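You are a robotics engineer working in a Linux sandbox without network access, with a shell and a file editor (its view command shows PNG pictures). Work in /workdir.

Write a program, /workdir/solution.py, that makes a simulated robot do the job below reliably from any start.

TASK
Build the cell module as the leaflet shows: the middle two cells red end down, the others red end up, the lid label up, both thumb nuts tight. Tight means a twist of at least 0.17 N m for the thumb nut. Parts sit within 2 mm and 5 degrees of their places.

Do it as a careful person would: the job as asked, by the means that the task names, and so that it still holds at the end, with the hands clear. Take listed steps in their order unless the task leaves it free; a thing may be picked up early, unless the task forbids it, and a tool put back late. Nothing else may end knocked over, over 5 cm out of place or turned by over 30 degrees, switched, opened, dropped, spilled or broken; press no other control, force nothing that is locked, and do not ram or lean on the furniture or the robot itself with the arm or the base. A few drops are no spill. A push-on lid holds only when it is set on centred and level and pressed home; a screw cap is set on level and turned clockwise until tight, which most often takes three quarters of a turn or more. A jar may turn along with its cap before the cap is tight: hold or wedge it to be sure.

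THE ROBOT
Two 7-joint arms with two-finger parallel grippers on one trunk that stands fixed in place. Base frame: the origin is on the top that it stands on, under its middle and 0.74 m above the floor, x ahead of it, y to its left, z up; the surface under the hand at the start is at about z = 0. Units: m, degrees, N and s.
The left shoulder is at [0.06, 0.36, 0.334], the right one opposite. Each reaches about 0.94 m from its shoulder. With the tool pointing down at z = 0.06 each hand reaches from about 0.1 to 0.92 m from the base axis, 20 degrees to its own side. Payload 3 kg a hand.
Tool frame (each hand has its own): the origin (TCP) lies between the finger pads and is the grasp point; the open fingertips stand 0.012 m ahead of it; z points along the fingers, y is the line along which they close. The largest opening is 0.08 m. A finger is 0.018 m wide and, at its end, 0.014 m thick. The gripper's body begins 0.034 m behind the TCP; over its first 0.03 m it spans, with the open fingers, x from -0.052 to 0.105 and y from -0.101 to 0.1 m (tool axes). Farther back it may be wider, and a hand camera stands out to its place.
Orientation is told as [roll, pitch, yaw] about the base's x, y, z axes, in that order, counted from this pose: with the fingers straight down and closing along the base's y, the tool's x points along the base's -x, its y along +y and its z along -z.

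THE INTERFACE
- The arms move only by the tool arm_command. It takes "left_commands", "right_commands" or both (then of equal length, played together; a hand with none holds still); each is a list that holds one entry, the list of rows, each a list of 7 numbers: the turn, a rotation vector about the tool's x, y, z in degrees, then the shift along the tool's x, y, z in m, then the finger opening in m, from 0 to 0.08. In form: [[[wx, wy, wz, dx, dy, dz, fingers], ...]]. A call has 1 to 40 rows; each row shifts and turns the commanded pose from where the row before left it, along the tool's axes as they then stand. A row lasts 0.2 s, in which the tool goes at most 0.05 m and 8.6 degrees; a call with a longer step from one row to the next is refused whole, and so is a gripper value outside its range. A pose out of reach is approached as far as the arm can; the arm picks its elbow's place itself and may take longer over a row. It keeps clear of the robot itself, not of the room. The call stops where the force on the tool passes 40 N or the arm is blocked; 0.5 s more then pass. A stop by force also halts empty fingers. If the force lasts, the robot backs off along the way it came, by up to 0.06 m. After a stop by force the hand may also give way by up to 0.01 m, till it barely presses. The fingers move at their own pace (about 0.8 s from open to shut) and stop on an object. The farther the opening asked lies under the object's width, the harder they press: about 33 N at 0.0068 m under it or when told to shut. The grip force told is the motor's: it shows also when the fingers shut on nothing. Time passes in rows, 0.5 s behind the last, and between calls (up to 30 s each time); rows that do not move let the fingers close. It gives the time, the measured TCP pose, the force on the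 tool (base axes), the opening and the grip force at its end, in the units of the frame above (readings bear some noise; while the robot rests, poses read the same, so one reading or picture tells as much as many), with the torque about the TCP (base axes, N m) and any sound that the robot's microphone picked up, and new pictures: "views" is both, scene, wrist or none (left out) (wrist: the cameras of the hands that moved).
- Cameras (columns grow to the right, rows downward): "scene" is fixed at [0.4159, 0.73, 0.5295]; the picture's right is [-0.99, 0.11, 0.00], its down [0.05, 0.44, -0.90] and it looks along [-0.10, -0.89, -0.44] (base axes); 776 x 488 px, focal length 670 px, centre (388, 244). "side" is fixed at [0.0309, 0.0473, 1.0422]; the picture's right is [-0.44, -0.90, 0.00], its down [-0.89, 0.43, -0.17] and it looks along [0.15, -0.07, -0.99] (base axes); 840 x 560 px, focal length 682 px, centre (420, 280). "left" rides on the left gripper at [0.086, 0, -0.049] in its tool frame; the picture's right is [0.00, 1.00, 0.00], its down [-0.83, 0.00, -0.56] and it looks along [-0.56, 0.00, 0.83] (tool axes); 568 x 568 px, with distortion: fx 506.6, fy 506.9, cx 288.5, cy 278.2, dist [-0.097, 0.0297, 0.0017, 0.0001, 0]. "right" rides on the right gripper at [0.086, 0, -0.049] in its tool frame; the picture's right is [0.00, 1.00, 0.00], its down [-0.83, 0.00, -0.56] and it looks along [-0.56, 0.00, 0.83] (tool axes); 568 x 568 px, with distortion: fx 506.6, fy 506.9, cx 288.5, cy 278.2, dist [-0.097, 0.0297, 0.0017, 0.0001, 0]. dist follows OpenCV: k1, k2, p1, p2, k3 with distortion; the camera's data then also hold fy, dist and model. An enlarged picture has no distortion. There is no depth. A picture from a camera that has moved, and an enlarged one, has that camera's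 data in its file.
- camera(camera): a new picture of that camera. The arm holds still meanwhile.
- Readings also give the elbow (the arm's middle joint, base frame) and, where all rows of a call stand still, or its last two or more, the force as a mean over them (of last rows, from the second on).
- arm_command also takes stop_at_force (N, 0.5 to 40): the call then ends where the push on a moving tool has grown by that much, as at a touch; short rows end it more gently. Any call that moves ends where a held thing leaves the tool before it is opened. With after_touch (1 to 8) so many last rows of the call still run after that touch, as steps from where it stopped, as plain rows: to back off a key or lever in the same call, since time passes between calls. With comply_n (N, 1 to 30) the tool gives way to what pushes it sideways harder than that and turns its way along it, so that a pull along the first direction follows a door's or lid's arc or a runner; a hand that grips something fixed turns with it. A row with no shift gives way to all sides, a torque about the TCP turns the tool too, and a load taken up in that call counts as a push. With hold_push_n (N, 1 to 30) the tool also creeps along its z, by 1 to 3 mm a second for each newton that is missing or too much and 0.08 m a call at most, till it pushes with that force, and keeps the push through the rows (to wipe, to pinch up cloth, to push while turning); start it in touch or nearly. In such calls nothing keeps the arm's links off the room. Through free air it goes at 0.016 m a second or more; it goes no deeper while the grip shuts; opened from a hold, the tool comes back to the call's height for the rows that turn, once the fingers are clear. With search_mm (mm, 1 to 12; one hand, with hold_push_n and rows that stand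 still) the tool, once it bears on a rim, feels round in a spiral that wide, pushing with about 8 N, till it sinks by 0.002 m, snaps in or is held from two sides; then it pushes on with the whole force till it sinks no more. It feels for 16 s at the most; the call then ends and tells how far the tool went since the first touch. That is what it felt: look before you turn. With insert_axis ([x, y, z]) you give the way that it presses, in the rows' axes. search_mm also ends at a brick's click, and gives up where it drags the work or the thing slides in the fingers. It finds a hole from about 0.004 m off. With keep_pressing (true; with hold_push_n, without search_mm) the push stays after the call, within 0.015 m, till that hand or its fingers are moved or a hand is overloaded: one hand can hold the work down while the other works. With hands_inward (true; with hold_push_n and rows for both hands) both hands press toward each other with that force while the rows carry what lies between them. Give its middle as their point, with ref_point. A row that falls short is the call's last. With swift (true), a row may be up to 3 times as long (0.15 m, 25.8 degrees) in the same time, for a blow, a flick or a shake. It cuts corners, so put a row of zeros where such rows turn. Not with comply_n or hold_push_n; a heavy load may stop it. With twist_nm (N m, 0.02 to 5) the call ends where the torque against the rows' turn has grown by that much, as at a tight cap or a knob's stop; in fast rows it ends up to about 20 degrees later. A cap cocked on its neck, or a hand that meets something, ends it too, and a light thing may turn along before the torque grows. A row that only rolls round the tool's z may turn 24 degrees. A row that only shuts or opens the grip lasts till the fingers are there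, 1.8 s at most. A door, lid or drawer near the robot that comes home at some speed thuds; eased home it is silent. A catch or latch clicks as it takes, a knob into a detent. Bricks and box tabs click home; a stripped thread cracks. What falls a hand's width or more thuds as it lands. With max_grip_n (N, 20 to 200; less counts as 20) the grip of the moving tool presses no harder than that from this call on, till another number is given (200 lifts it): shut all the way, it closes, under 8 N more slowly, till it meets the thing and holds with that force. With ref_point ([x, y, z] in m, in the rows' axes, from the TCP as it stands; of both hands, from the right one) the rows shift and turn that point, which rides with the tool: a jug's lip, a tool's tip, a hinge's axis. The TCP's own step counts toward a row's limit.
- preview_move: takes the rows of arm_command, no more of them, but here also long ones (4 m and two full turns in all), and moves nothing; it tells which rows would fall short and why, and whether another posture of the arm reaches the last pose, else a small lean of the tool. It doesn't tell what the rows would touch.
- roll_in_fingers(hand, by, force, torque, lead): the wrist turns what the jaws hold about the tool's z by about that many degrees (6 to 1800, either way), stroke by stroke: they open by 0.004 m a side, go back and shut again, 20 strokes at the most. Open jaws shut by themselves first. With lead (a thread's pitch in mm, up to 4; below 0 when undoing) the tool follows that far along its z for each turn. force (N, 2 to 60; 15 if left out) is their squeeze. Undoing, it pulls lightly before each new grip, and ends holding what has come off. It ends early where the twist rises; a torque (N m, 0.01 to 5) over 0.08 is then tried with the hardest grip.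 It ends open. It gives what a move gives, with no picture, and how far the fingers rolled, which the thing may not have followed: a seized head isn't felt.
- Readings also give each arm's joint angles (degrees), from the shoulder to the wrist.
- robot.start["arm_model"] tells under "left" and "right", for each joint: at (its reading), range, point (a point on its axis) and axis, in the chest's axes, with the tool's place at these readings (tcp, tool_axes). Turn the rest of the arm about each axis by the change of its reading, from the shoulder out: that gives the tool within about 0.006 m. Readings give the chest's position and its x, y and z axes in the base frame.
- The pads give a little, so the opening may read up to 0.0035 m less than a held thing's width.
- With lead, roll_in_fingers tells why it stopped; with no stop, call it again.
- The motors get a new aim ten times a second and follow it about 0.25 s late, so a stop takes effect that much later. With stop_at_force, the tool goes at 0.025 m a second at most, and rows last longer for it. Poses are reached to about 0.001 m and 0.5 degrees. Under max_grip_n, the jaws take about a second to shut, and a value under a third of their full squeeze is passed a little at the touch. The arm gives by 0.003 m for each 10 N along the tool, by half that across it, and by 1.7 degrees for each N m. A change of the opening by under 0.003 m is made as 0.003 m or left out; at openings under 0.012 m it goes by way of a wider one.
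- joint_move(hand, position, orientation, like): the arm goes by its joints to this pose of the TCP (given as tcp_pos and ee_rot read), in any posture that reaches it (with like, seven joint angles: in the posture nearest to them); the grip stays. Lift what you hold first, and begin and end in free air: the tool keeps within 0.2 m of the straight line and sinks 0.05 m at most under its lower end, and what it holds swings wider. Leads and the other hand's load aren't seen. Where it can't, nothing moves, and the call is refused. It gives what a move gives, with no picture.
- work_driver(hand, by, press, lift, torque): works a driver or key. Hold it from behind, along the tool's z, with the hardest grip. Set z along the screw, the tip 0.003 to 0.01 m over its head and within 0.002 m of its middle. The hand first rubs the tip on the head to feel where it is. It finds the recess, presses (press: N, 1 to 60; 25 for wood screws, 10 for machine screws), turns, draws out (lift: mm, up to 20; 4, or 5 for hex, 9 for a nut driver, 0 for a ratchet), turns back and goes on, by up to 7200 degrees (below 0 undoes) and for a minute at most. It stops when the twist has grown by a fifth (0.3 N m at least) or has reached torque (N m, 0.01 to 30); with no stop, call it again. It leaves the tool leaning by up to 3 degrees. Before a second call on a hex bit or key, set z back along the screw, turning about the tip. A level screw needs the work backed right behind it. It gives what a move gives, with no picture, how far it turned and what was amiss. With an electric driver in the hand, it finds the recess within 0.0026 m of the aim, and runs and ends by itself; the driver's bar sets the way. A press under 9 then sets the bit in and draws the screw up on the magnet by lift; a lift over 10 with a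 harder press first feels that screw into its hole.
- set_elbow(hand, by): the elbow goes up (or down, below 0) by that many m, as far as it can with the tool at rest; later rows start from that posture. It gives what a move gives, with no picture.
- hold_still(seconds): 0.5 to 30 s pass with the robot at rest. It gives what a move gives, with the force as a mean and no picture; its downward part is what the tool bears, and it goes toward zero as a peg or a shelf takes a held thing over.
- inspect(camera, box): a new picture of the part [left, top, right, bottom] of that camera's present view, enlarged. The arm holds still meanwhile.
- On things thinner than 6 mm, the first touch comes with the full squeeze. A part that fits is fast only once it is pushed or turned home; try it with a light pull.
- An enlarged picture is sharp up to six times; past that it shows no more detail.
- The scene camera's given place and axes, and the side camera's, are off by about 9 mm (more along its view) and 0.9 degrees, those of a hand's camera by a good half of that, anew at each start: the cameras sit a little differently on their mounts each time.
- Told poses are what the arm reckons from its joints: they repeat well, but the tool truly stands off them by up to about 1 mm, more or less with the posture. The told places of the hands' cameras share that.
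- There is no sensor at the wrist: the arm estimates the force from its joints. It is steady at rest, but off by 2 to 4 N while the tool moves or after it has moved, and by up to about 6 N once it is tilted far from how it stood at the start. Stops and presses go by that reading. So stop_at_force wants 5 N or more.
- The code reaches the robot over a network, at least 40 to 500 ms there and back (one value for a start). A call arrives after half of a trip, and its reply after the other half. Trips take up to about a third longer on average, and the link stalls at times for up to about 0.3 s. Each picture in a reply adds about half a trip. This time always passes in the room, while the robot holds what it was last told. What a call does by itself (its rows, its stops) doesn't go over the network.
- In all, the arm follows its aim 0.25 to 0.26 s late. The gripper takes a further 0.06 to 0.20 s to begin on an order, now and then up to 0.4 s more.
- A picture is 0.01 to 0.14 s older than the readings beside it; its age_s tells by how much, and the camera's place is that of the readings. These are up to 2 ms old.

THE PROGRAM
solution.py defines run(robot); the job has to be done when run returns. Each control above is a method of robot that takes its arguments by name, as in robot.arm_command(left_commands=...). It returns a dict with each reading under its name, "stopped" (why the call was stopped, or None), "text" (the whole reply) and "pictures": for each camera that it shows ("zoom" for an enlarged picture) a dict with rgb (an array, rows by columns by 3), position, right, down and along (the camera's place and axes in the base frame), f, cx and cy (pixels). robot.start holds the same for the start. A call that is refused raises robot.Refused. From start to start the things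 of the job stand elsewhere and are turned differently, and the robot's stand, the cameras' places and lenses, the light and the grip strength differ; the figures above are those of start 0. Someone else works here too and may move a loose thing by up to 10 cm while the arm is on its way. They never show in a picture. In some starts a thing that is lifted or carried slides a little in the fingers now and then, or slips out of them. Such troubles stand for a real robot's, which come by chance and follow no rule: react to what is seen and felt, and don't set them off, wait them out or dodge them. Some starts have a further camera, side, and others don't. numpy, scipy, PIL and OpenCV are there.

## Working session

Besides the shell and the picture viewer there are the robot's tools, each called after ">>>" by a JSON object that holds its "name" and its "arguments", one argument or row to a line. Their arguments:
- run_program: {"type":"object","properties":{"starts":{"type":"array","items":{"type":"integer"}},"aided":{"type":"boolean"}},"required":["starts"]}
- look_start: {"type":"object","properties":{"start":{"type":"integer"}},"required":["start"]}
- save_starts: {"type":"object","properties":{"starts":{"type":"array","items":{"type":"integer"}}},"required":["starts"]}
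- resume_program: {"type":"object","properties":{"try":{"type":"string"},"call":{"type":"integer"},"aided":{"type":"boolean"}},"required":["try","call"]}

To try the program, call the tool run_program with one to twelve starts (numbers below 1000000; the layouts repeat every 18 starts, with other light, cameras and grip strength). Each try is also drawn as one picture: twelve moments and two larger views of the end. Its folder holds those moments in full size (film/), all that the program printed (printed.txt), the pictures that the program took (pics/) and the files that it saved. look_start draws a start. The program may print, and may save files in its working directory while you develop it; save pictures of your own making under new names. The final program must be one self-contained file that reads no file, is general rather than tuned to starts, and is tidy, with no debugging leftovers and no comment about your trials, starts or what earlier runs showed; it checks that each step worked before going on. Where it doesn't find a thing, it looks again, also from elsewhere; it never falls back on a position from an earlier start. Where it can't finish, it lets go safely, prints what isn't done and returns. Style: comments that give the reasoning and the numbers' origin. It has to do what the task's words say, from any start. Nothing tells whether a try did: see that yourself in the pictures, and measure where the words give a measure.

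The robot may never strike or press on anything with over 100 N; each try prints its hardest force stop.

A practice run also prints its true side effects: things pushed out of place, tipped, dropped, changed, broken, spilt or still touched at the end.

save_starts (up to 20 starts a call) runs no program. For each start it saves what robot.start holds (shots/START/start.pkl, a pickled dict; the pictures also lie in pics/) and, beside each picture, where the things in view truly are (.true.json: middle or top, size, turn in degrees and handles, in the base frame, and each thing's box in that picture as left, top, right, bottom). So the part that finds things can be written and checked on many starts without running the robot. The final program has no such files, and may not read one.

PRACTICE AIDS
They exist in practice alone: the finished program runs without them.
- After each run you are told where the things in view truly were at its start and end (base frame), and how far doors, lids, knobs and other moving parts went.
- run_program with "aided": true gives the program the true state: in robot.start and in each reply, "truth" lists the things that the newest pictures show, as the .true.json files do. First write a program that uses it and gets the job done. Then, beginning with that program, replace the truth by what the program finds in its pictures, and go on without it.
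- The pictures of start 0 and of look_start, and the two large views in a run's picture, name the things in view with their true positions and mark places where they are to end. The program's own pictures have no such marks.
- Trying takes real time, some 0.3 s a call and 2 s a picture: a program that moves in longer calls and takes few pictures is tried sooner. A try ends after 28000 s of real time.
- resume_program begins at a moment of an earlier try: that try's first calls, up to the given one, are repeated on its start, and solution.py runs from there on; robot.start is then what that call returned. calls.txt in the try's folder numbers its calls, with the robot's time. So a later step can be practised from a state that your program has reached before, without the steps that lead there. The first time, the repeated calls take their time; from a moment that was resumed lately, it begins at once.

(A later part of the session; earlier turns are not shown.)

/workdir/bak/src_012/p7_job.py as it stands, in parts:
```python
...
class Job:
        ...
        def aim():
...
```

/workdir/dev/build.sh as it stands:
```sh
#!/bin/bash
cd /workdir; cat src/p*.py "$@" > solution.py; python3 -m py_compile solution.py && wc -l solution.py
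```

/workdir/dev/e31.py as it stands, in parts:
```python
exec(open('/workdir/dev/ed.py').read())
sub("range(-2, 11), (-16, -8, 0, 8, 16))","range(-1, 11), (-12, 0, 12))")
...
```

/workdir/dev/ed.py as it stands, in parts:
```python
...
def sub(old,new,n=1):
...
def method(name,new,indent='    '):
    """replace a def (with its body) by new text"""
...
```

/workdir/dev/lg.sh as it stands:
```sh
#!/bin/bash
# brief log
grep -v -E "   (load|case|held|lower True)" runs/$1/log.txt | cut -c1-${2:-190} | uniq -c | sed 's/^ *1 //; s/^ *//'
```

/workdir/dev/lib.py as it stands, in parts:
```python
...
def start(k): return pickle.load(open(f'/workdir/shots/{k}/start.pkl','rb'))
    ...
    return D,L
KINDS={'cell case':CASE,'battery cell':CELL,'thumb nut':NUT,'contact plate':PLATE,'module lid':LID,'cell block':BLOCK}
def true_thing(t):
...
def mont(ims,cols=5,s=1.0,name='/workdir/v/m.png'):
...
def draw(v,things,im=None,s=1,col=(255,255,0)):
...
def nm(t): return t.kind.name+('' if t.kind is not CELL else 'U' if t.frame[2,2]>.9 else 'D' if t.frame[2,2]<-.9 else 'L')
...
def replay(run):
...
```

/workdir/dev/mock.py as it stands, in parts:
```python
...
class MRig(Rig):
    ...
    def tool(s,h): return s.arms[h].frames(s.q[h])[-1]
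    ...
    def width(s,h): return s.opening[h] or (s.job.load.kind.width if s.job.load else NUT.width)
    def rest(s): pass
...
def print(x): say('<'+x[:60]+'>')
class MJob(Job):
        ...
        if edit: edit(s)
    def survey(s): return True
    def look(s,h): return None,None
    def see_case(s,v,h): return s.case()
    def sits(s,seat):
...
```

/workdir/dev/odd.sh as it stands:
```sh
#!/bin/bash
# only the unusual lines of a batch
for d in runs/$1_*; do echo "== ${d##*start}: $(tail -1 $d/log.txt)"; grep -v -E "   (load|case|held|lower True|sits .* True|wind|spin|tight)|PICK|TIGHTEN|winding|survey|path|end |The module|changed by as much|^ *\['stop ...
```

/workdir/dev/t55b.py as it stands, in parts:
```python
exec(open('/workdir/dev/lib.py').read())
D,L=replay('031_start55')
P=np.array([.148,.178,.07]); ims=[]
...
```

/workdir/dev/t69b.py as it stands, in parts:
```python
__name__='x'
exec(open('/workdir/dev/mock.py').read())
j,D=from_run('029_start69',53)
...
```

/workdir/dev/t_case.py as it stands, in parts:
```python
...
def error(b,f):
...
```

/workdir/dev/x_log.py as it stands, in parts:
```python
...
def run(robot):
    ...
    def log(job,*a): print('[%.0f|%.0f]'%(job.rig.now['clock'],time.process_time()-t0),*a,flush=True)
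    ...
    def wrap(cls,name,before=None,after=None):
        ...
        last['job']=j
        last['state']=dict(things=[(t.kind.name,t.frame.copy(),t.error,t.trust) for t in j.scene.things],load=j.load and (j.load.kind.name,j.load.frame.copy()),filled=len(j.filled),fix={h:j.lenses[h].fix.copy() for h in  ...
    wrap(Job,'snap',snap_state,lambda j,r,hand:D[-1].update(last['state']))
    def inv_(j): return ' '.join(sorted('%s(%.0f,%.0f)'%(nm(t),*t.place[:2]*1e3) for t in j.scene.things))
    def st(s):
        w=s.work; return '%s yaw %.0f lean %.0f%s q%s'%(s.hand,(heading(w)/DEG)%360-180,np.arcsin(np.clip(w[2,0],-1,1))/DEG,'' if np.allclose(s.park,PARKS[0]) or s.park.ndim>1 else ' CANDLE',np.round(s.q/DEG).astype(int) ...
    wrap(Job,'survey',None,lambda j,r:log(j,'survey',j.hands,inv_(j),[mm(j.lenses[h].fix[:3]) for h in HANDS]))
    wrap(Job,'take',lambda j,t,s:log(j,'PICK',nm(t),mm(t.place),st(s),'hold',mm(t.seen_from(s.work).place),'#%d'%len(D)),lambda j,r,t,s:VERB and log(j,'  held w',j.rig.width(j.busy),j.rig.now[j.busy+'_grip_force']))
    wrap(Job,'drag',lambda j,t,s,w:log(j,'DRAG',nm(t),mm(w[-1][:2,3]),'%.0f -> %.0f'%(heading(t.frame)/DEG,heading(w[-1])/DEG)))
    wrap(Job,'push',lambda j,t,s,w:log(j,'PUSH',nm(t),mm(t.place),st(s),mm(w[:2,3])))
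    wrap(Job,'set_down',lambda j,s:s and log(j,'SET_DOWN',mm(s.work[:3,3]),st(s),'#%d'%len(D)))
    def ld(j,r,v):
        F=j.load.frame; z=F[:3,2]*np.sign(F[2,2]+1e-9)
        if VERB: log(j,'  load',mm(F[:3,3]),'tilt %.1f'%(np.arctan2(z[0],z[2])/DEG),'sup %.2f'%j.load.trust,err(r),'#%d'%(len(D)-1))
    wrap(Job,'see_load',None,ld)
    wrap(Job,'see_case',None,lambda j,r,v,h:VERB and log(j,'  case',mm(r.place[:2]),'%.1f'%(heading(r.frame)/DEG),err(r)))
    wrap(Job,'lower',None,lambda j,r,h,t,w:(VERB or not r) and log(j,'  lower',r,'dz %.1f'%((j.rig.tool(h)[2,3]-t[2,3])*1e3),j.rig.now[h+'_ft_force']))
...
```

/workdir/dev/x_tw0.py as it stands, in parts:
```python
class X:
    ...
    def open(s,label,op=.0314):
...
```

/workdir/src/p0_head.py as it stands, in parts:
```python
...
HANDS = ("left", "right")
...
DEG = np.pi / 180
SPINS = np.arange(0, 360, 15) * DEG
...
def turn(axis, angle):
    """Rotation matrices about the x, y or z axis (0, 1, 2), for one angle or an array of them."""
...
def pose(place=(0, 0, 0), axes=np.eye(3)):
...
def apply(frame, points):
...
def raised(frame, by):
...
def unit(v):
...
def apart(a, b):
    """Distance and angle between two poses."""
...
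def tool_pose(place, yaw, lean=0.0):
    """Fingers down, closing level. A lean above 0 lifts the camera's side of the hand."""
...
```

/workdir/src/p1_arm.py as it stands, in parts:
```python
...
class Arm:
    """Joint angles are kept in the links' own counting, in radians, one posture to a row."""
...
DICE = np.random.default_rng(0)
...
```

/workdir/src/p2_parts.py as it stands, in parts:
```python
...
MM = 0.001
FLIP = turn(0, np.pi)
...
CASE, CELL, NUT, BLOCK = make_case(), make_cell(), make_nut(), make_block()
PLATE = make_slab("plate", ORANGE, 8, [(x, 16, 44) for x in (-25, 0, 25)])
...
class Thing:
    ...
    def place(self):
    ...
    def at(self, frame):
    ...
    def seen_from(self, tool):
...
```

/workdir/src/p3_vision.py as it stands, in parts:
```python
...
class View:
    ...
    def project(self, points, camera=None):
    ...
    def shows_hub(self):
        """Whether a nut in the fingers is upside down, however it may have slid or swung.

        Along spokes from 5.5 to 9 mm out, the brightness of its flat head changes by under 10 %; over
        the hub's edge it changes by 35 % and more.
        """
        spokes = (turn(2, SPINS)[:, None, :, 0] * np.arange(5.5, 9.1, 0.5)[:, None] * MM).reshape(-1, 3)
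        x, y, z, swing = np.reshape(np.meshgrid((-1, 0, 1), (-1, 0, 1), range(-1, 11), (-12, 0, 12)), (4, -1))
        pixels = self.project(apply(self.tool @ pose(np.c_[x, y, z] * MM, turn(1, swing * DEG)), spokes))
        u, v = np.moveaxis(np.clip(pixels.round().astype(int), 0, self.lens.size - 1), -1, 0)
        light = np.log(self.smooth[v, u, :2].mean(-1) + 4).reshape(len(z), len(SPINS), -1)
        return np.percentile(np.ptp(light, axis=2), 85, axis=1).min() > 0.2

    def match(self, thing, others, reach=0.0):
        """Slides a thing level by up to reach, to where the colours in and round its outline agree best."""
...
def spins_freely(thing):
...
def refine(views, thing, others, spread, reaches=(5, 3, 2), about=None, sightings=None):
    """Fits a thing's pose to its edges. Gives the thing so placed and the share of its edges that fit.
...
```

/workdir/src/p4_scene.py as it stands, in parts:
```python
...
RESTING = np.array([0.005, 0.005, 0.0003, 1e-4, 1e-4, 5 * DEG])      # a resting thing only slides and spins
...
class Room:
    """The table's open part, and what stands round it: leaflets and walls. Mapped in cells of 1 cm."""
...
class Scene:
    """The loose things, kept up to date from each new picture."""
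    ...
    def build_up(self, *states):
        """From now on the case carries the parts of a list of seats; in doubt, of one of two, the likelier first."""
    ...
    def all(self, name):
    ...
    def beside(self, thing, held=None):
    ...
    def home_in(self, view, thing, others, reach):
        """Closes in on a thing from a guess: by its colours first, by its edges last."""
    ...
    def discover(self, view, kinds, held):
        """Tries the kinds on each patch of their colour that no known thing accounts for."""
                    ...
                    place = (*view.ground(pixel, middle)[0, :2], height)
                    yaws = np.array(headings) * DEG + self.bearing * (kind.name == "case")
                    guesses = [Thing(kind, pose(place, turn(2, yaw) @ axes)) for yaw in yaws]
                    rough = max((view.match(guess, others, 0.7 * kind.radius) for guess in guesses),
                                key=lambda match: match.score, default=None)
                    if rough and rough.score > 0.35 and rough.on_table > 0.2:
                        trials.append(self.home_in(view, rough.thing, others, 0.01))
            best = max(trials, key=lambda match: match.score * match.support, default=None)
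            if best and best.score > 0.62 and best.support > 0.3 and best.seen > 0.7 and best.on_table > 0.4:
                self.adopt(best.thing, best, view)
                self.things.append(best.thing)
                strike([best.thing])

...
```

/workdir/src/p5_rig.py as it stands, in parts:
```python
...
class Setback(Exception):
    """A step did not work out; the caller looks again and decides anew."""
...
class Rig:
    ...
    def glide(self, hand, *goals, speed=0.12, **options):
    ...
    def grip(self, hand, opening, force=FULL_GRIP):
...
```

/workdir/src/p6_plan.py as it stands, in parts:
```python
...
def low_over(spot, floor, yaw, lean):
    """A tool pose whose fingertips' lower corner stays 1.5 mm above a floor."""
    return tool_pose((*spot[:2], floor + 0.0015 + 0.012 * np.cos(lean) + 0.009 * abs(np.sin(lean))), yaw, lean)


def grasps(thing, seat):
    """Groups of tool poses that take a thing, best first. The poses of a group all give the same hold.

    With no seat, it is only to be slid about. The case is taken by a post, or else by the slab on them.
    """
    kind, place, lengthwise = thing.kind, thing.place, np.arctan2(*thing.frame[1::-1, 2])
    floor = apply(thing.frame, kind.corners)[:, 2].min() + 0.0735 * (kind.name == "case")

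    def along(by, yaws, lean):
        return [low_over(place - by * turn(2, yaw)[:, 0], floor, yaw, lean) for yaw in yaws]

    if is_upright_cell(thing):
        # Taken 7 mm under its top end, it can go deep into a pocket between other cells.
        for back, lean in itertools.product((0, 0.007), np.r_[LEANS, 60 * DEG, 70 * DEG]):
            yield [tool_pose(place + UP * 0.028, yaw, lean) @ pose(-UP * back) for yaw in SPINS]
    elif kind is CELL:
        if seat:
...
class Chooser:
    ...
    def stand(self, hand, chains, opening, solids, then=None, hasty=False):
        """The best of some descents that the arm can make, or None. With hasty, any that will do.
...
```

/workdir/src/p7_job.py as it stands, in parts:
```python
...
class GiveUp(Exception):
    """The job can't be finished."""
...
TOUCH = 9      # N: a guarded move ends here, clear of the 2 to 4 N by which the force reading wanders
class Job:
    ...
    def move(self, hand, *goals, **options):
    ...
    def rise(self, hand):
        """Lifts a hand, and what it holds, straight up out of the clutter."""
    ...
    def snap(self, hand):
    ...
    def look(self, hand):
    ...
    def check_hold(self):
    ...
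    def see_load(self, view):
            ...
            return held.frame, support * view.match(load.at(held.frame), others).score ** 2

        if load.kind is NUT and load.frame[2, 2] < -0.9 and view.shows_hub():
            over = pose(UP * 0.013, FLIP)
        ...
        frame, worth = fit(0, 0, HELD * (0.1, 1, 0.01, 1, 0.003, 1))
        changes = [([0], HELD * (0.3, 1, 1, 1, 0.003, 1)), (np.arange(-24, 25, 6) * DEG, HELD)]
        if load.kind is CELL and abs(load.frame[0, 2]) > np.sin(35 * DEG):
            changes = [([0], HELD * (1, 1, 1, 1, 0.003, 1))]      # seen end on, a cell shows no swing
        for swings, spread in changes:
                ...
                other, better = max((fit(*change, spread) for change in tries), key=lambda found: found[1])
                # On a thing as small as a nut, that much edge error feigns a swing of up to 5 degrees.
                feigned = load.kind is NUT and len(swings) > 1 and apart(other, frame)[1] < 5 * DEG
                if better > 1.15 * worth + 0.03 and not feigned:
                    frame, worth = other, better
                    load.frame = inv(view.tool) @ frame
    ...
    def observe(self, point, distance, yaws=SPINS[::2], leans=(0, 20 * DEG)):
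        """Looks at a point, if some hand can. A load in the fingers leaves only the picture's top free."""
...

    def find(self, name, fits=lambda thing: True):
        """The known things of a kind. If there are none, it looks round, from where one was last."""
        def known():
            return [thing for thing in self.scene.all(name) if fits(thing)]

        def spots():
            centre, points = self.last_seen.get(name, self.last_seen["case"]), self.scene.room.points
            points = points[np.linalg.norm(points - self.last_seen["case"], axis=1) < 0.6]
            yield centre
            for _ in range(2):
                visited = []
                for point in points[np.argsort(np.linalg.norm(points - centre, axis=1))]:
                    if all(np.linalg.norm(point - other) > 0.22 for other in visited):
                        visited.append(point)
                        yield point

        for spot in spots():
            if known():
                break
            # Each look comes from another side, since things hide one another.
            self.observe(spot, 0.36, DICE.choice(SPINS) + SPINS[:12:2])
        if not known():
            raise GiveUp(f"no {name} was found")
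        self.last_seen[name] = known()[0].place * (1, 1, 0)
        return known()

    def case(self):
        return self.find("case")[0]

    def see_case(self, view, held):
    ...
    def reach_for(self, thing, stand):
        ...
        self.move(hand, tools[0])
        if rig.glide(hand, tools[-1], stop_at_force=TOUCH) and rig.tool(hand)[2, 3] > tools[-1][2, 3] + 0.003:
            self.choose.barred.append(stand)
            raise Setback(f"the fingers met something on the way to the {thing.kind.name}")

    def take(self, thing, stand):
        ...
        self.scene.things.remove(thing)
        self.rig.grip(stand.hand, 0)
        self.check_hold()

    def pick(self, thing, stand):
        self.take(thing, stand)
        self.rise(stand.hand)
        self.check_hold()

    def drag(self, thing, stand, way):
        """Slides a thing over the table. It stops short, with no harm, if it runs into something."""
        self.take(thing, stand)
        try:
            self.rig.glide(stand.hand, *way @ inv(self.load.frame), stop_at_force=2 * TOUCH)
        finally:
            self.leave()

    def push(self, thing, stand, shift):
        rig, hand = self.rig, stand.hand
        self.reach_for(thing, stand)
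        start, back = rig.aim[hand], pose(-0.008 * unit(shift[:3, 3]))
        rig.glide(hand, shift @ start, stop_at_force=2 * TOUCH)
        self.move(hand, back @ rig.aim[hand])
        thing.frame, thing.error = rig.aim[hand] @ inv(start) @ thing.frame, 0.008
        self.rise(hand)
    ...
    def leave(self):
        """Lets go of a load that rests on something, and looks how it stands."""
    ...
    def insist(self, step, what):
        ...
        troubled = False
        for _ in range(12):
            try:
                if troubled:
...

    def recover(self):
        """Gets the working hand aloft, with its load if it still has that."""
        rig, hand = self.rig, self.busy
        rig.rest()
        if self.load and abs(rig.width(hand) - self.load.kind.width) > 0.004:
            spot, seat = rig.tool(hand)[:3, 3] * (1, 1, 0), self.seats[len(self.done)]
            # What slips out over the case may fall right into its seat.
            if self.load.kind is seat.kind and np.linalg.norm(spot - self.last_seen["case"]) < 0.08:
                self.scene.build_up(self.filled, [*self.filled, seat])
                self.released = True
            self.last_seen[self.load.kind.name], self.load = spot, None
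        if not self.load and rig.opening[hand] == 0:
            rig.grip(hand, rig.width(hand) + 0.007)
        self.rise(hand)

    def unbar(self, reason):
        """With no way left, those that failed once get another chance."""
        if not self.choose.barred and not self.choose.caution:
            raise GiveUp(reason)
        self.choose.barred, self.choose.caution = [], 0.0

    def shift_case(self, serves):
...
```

View /workdir/v/m.png

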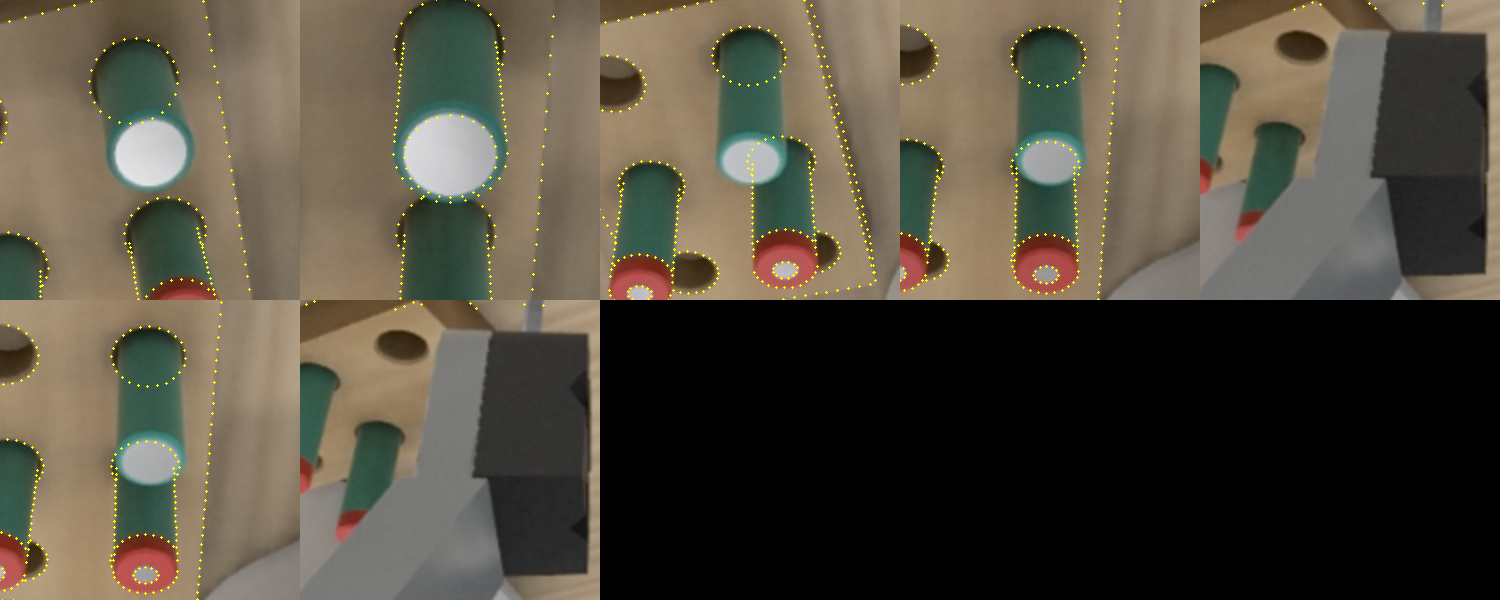

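```bash
cd /workdir; export OMP_NUM_THREADS=1 OPENBLAS_NUM_THREADS=1; cat > dev/t55c.py <<'E'
exec(open('/workdir/dev/lib.py').read())
D,L=replay('031_start55')
arms={h:Arm(h,start(1)) for h in HANDS}
sc=Scene(arms,Room([x['v'] for x in D[:10]],D[19]['T']))
hi=Scene.home_in
def f(s,v,t,o,r):
    m=hi(s,v,t,o,r); print('   ',nm(m.thing),m.thing.place,'%.2f seen %.2f tab %.2f sup %.2f'%(m.score,m.seen,m.on_table,m.support)); return m
Scene.home_in=f
for i in (28,29,40):
    print(i); sc.things=list(D[i]['T']); sc.discover(D[i]['v'],[CELL],None)
    t=Thing(CELL,pose((.148,.177,.041),FLIP)); sc.home_in(D[i]['v'],t,sc.beside(None),.01)
E
python3 dev/t55c.py; cat > dev/t63.py <<'E'
exec(open('/workdir/dev/lib.py').read())
D,L=replay('031_start63')
mont([draw(D[i]['v'],D[i]['T']+([D[i]['L'].at(D[i]['v'].tool@D[i]['L'].frame)] if D[i]['L'] else [])) for i in (36,37,55,64)],4,.7)
print(D[64]['tool'],[t for t in D[64]['truth'] if t['name']=='thumb nut'])
E
rm -f v/m.png; python3 dev/t63.py; sed -n 76,90p runs/031_start63/log.txt | cut -c1-170; awk '$2>632 && $2<650' runs/031_start63/calls.txt | paste - - - -
```

```text
28
    cellU [0.15  0.186 0.041] 0.61 seen 0.60 tab 0.94 sup 0.38
    cellD [0.148 0.177 0.041] 0.94 seen 0.69 tab 0.94 sup 0.59
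    cellL [0.182 0.199 0.011] 0.00 seen 0.00 tab 0.00 sup 0.00
    cellD [0.148 0.177 0.041] 0.92 seen 0.69 tab 0.94 sup 0.62
29
    cellU [0.148 0.186 0.041] 0.77 seen 0.38 tab 0.90 sup 0.48
    cellD [0.148 0.184 0.041] 0.93 seen 0.41 tab 0.91 sup 0.40
    cellL [0.166 0.17  0.011] 0.00 seen 0.23 tab 0.85 sup 0.00
    cellD [0.148 0.177 0.041] 0.94 seen 0.53 tab 0.96 sup 0.57
40
    cellU [0.148 0.186 0.041] 0.77 seen 0.39 tab 0.94 sup 0.53
    cellD [0.148 0.184 0.041] 0.93 seen 0.41 tab 0.95 sup 0.37
    cellL [0.167 0.17  0.011] 0.00 seen 0.23 tab 0.86 sup 0.00
    cellD [0.148 0.184 0.041] 0.93 seen 0.42 tab 0.95 sup 0.41
[[ 0.865  0.502 -0.003  0.402]
 [ 0.502 -0.865 -0.002 -0.058]
 [-0.003  0.    -1.     0.138]
 [ 0.     0.     0.     1.   ]] [{'name': 'thumb nut', 'centre': [0.283, 0.015, 0.007], 'size': [0.025, 0.025, 0.013], 'yaw': -69.0, 'tilt': 0, 'foot_top_z': [0.0, 0.013]}, {'name': 'thumb nut', 'centre': [0.4, -0.059, 0.007], 'size': [0.025, 0.025, 0.013], 'yaw': 92.0, 'tilt': 0, 'foot_top_z': [0.0, 0.013]}]
[581|123]   case (127.8,85.7) -72.0  err(-0.2,0.7,0.1) tilt 0 dyaw 0.0
      ["stopped in row 3 (right hand): the force on the tool changed by as much as was asked; the commanded pose now
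[586|123]   lower True dz 0.6 [-0.1, -1.9, 0.2]
[594|124]   case (127.6,86.0) -71.9  err(-0.4,1.0,0.6) tilt 0 dyaw 0.1
[594|124]   sits the plate True [67 11  6  4  4  2] #60
[594|124] PICK lid (384.4,-199.9,-0.1) right yaw -140 lean 0 q[26, -8, 0, -163, 0, 155, -149] hold (0.0,0.0,13.5) #61
      ['stopped in row 6 (right hand): the force on the tool passed its limit at 40 N (the readings are from after t
[610|124]   held w 0.0534 31.4
      path right 4
[620|125]   load (-0.1,-0.2,19.4) tilt -0.8 sup 0.41  err(0.5,0.6,0.5) tilt 1 dyaw 0.1 #62
[620|125]   case (127.8,85.7) -72.0  err(-0.2,0.7,0.4) tilt 0 dyaw 0.0
[624|125]   lower True dz 0.5 [-0.7, -2.8, 5.0]
[632|126]   case (127.6,85.6) -71.9  err(-0.4,0.6,-0.2) tilt 0 dyaw 0.1
[632|126]   sits the lid True [63  7 13  7  5  7] #63
[632|126] PICK nutU (401.2,-58.2,-0.0) right yaw -150 lean 0 q[53, 5, -11, -146, 2, 151, -125] hold (0.0,0.0,13.4) #64
330 632.2 s hold_still	331 632.3 s camera	332 634.2 s arm_command	333 635.9 s joint_move
334 637.0 s hold_still	335 637.1 s camera	336 638.1 s arm_command	337 643.7 s arm_command
338 644.6 s arm_command	339 645.8 s hold_still	340 645.9 s camera	341 647.0 s hold_still
342 648.0 s arm_command			
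```

View /workdir/v/m.png

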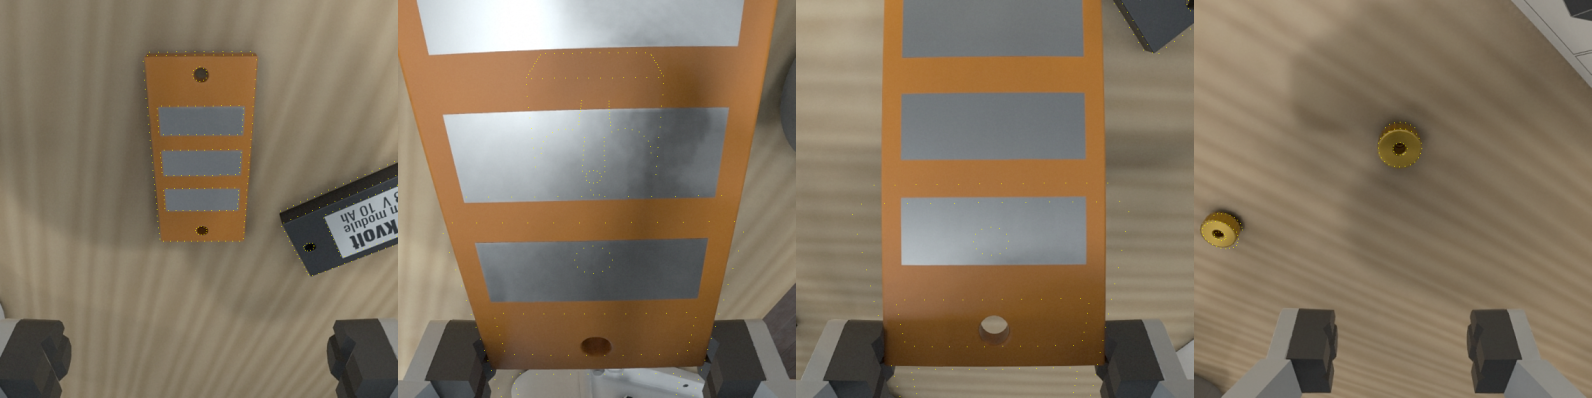

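```bash
cd /workdir; for f in runs/02[5-9]*/log.txt runs/031*/log.txt; do awk -v f=$f '/PICK/{p=$0; n=NR} /stopped in row/ && !/held thing/ {if (inpick) print f, substr(p,1,70), substr($0,8,90)} /PICK/{inpick=1} /held w/{inpick=0}' $f; done | sed 's/runs.//; s/.log.txt//' | cut -c1-200; echo; cat runs/02[7-9]*/log.txt runs/031*/log.txt | awk '/PICK/{k=$3} /  load /{for(i=1;i<=NF;i++) if($i=="sup") print substr(k,1,4), $(i+1)}' | sort | awk '{a[$1]=a[$1]" "$2; n[$1]++} END{for(k in a) print k, n[k], substr(a[k],1,130)}'
```

```text
029_start46 [450|97] PICK plate (170.2,-88.3,-0.2) left yaw -9 lean 0 q[-70, 6, -6 "stopped in row 6 (left hand): the force on the tool changed by as much as was asked; the 
031_start61 [391|71] PICK plate (162.6,-218.7,-0.0) left yaw 157 lean -20 q[-49, 3 "stopped in row 6 (left hand): the force on the tool changed by as much as was asked; the 
031_start63 [594|124] PICK lid (384.4,-199.9,-0.1) right yaw -140 lean 0 q[26, -8, 'stopped in row 6 (right hand): the force on the tool passed its limit at 40 N (the readin
031_start63 [632|126] PICK nutU (401.2,-58.2,-0.0) right yaw -150 lean 0 q[53, 5,  'stopped in row 1 (right hand): the force on the tool passed its limit at 40 N (the readin

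nutD 1  0.51
cell 242  0.19 0.20 0.22 0.22 0.23 0.25 0.25 0.28 0.33 0.38 0.38 0.42 0.42 0.43 0.43 0.43 0.44 0.44 0.44 0.46 0.46 0.46 0.47 0.48 0.49 0.50
plat 53  0.00 0.00 0.00 0.00 0.00 0.00 0.00 0.00 0.00 0.00 0.00 0.02 0.03 0.03 0.03 0.03 0.03 0.05 0.05 0.26 0.38 0.42 0.42 0.43 0.44 0.44
lid 36  0.19 0.25 0.25 0.29 0.30 0.32 0.33 0.34 0.34 0.35 0.35 0.36 0.37 0.39 0.39 0.40 0.40 0.40 0.41 0.41 0.42 0.43 0.43 0.44 0.46 0.47
nutU 110  0.14 0.16 0.19 0.20 0.20 0.20 0.21 0.22 0.22 0.22 0.22 0.23 0.23 0.23 0.23 0.25 0.25 0.26 0.27 0.27 0.28 0.28 0.28 0.28 0.28 0.28
nutL 1  0.31
```

```bash
cd /workdir; cat runs/0[12]*/log.txt runs/031*/log.txt 2>/dev/null | awk '/PICK/{k=$3; first=1; p=$0} /  load /{ if(first && k ~ /^nut/) {print $5, $10}; first=0}' | sort | uniq -c | sort -k3,3n -k2,2n | awk '{printf "%sx est %s true %s; ", $1,$2,$3}'; echo; cat runs/02[5-9]*/log.txt runs/031*/log.txt | awk '/PICK/{k=$3; first=1; p=$0} /  load /{ if(first && k !~ /^nut/ && ($10%180>2 && $10%180<178 || $5>2 || $5<-2) && p ~ /lean 0/) {print k,$3,"est",$5,"sup",$7,$8,"true",$10}; first=0}'
```

```text
2x est -30.0 true 0; 1x est -5.6 true 0; 1x est -5.5 true 0; 3x est -5.3 true 0; 2x est -5.1 true 0; 40x est -0.0 true 0; 42x est 0.0 true 0; 1x est 9.2 true 0; 1x est 20.0 true 0; 1x est -7.2 true 1; 1x est -6.0 true 1; 2x est 0.0 true 1; 6x est -0.0 true 1; 1x est -68.0 true 15; 1x est 22.0 true 105; 1x est -0.0 true 180; 3x est 0.0 true 180; 
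plate (-14.5,0.1,15.6) est 4.1 sup 0.56 err(-0.2,0.4,0.2) true 4
plate (-15.0,0.0,13.5) est 0.0 sup 0.00 err(-22.5,65.2,3.2) true 4
```

```bash
cd /workdir; export OMP_NUM_THREADS=1 OPENBLAS_NUM_THREADS=1; cat > dev/e32.py <<'E'
exec(open('/workdir/dev/ed.py').read())
sub('''        if load.kind is CELL and abs(load.frame[0, 2]) > np.sin(35 * DEG):
''','''        if load.kind is NUT:
            del changes[1]      # its weight has no lever to swing it by
        elif load.kind is CELL and abs(load.frame[0, 2]) > np.sin(35 * DEG):
''')
sub('''                # On a thing as small as a nut, that much edge error feigns a swing of up to 5 degrees.
                feigned = load.kind is NUT and len(swings) > 1 and apart(other, frame)[1] < 5 * DEG
                if better > 1.15 * worth + 0.03 and not feigned:
''','''                if better > 1.15 * worth + 0.03:
''')
sub("upside down, however it may have slid or swung.","upside down, however far it may have slid.")
sub('''        x, y, z, swing = np.reshape(np.meshgrid((-1, 0, 1), (-1, 0, 1), range(-1, 11), (-12, 0, 12)), (4, -1))
        pixels = self.project(apply(self.tool @ pose(np.c_[x, y, z] * MM, turn(1, swing * DEG)), spokes))
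''','''        places = np.array(list(itertools.product((-1, 0, 1), (-1, 0, 1), range(-1, 11)))) * MM
        pixels = self.project(apply(self.tool @ pose(places), spokes))
''')
sub("reshape(len(z), len(SPINS), -1)","reshape(len(places), len(SPINS), -1)")
# table clearance
sub('''    """A tool pose whose fingertips' lower corner stays 1.5 mm above a floor."""
    return tool_pose((*spot[:2], floor + 0.0015 + 0.012''','''    """A tool pose whose fingertips' lower corner stays 2 mm above a floor, twice the arm's own error."""
    return tool_pose((*spot[:2], floor + 0.002 + 0.012''')
sub('''    floor = apply(thing.frame, kind.corners)[:, 2].min() + 0.0735 * (kind.name == "case")
''','''    floor = apply(thing.frame, kind.corners)[:, 2].min() + 0.0735 * (kind.name == "case")
    floor += 0.0005 * (kind is not PLATE)      # only the thin plate needs every bit of the pads
''')
sub('''        if rig.glide(hand, tools[-1], stop_at_force=TOUCH) and rig.tool(hand)[2, 3] > tools[-1][2, 3] + 0.003:
            self.choose.barred.append(stand)
            raise Setback(f"the fingers met something on the way to the {thing.kind.name}")
''','''        # Short rows at the end make a touch of the table a gentle one.
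        if rig.glide(hand, *(raised(tools[-1], mm * MM) for mm in (3, 2, 1, 0)), stop_at_force=TOUCH):
            if rig.tool(hand)[2, 3] > tools[-1][2, 3] + 0.003:
                self.choose.barred.append(stand)
                raise Setback(f"the fingers met something on the way to the {thing.kind.name}")
            self.move(hand, raised(rig.aim[hand], 0.001))
''')
# shift along the fingers
sub('''        self.rig.grip(stand.hand, 0)
        self.check_hold()

''','''        self.rig.grip(stand.hand, 0)
        self.check_hold()
        if thing.kind.name != "case" and not spins_freely(thing):
            self.check_taken()

    def check_taken(self):
        """The fingers square a long thing up, but it may have been moved along them since the last look."""
        view, others = self.snap(self.busy), self.scene.beside(None)
        planned = self.load.at(view.tool @ self.load.frame)
        along = unit(view.tool[:3, 0] * (1, 1, 0))

        def fit(shift, spread):
            found, support = refine([view], planned.at(pose(shift * along) @ planned.frame), others, spread, (8, 5, 3))
            return support * view.match(found, others).score ** 2, found

        best, found = max((fit(shift, RESTING) for shift in np.arange(-0.1, 0.101, 0.005)), key=lambda fit: fit[0])
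        self.taken = best, fit(0, RESTING / 10)[0], (found.place - planned.place) @ along
        if np.linalg.norm(found.place - planned.place) > 0.003 and best > 1.5 * fit(0, RESTING / 10)[0] + 0.1:
            self.load = found.seen_from(view.tool)
            self.leave()
            raise Setback(f"the {found.kind.name} is not where it was")

''')
# search and discovery
sub('''            if best and best.score > 0.62 and best.support > 0.3 and best.seen > 0.7 and best.on_table > 0.4:
''','''            if (best and best.score > 0.62 and best.support > 0.3 and best.on_table > 0.4
                    and best.seen > (0.5 if best.score * best.support > 0.5 else 0.7)):
''')
method('find','''
    def find(self, name, fits=lambda thing: True):
        """The known things of a kind. If there are none, it looks round, from where one was last."""
        def known():
            return [thing for thing in self.scene.all(name) if fits(thing)]

        def looks():
            centre, points = self.last_seen.get(name, self.last_seen["case"]), self.scene.room.points
            points = points[np.linalg.norm(points - self.last_seen["case"], axis=1) < 0.6]
            for distance in (0.36, 0.3, 0.25):
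                visited = [centre]
                yield from ((centre, distance), (centre, 0.6 * distance))
                for point in points[np.argsort(np.linalg.norm(points - centre, axis=1))]:
                    if cdist([point], visited).min() > 0.6 * distance:
                        visited.append(point)
                        yield point, distance

        for spot, distance in looks():
            if known():
                break
            # Each look comes from another side, since things hide one another.
            sides = DICE.choice(SPINS) + SPINS[::2]
            if not self.observe(spot, distance, sides[:6]):
                self.observe(spot, distance, sides[6:])
        if not known():
            raise GiveUp(f"no {name} was found")
        self.last_seen[name] = known()[0].place * (1, 1, 0)
        return known()
''')
method('recover','''
    def recover(self):
        """Gets the working hand aloft, with its load if it still has that."""
        rig, hand, load = self.rig, self.busy, self.load
        rig.rest()
        lost = load and abs(rig.width(hand) - load.kind.width) > 0.004
        if lost:
            spot, seat = rig.tool(hand)[:3, 3] * (1, 1, 0), self.seats[len(self.done)]
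            # What slips out over the case may fall right into its seat, and in the lift back into its place.
            if load.kind is seat.kind and np.linalg.norm(spot - self.last_seen["case"]) < 0.08:
                self.scene.build_up(self.filled, [*self.filled, seat])
                self.released = True
            if np.linalg.norm((spot - self.origin[:3, 3])[:2]) < 0.04:
                self.scene.things.append(Thing(load.kind, self.origin, 0.008))
            self.last_seen[load.kind.name], self.load = spot, None
        if not self.load and rig.opening[hand] == 0:
            rig.grip(hand, min(0.08, max(rig.width(hand) + 0.007, 0.05 if lost else 0)))
        self.rise(hand)
        if lost:
            self.look(hand)
''')
sub("for _ in range(12):\n            try:","for _ in range(20):\n            try:")
E
python3 dev/e32.py; grep -n "def recover" -A24 src/p7_job.py | tail -8
```

```text
638-        if lost:
639-            self.look(hand)
640-
641-    def unbar(self, reason):
642-        """With no way left, those that failed once get another chance."""
643-        if not self.choose.barred and not self.choose.caution:
644-            raise GiveUp(reason)
645-        self.choose.barred, self.choose.caution = [], 0.0
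```

```bash
cd /workdir; export OMP_NUM_THREADS=1 OPENBLAS_NUM_THREADS=1; cat > dev/e33.py <<'E'
exec(open('/workdir/dev/ed.py').read())
sub("rig.grip(hand, min(0.08, max(rig.width(hand) + 0.007, 0.05 if lost else 0)))","rig.grip(hand, rig.width(hand) + 0.007)")
sub('''            if np.linalg.norm((spot - self.origin[:3, 3])[:2]) < 0.04:
''','''            lift = (rig.tool(hand) @ load.frame - self.origin)[:3, 3]
            if lift[2] > 0.015 and np.linalg.norm(lift[:2]) < 0.04:
''')
E
python3 dev/e33.py
python3 - <<'E'
s=open('/workdir/dev/x_log.py').read()
s=s.replace("    wrap(Job,'drag',","    ct=Job.check_taken\n    def ct2(j):\n        try: ct(j)\n        finally: log(j,'  taken %.2f %.2f %.1f'%(j.taken[0],j.taken[1],j.taken[2]*1e3),'#%d'%(len(D)-1))\n    Job.check_taken=ct2\n    wrap(Job,'drag',")
open('/workdir/dev/x_log.py','w').write(s)
s=open('/workdir/dev/mock.py').read()
s=s.replace("    def survey(s): return True\n","    def survey(s): return True\n    def check_taken(s): pass\n")
open('/workdir/dev/mock.py','w').write(s)
E
sed -i 's/(load|case|held|/(load|case|held|taken|/' dev/odd.sh dev/lg.sh
(timeout 560 python3 dev/mock.py "range(0,18,2)" 0 > /tmp/a.txt 2>&1 &  timeout 560 python3 dev/mock.py "range(1,18,2)" 0 > /tmp/b.txt 2>&1; wait); cat /tmp/a.txt /tmp/b.txt | cut -c1-22 | paste - - - - - -; dev/build.sh dev/x_log.py
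```

```text
0 OK 26s jm 74 DRAG(10	2 OK 20s jm 55 DRAG(-0	4 OK 9s jm 57 r:D l:D 	6 OK 21s jm 66 r:D r:D	8 OK 20s jm 64 r:D r:D	10 OK 11s jm 61 (noblo
12 OK 14s jm 65 DRAG(1	14 OK 9s jm 54 r:D l:D	16 OK 9s jm 58 r:D r:D	1 OK 9s jm 61 (noblock	3 OK 9s jm 57 r:D r:D 	5 OK 9s jm 55 r:D r:D 
7 OK 20s jm 70 l:D l:D	9 OK 11s jm 51 r:D r:D	11 OK 19s jm 59 l:D l:	13 OK 9s jm 52 l:D l:D	15 OK 12s jm 66 r:D r:	17 OK 20s jm 57 r:D r:
2394 solution.py
```

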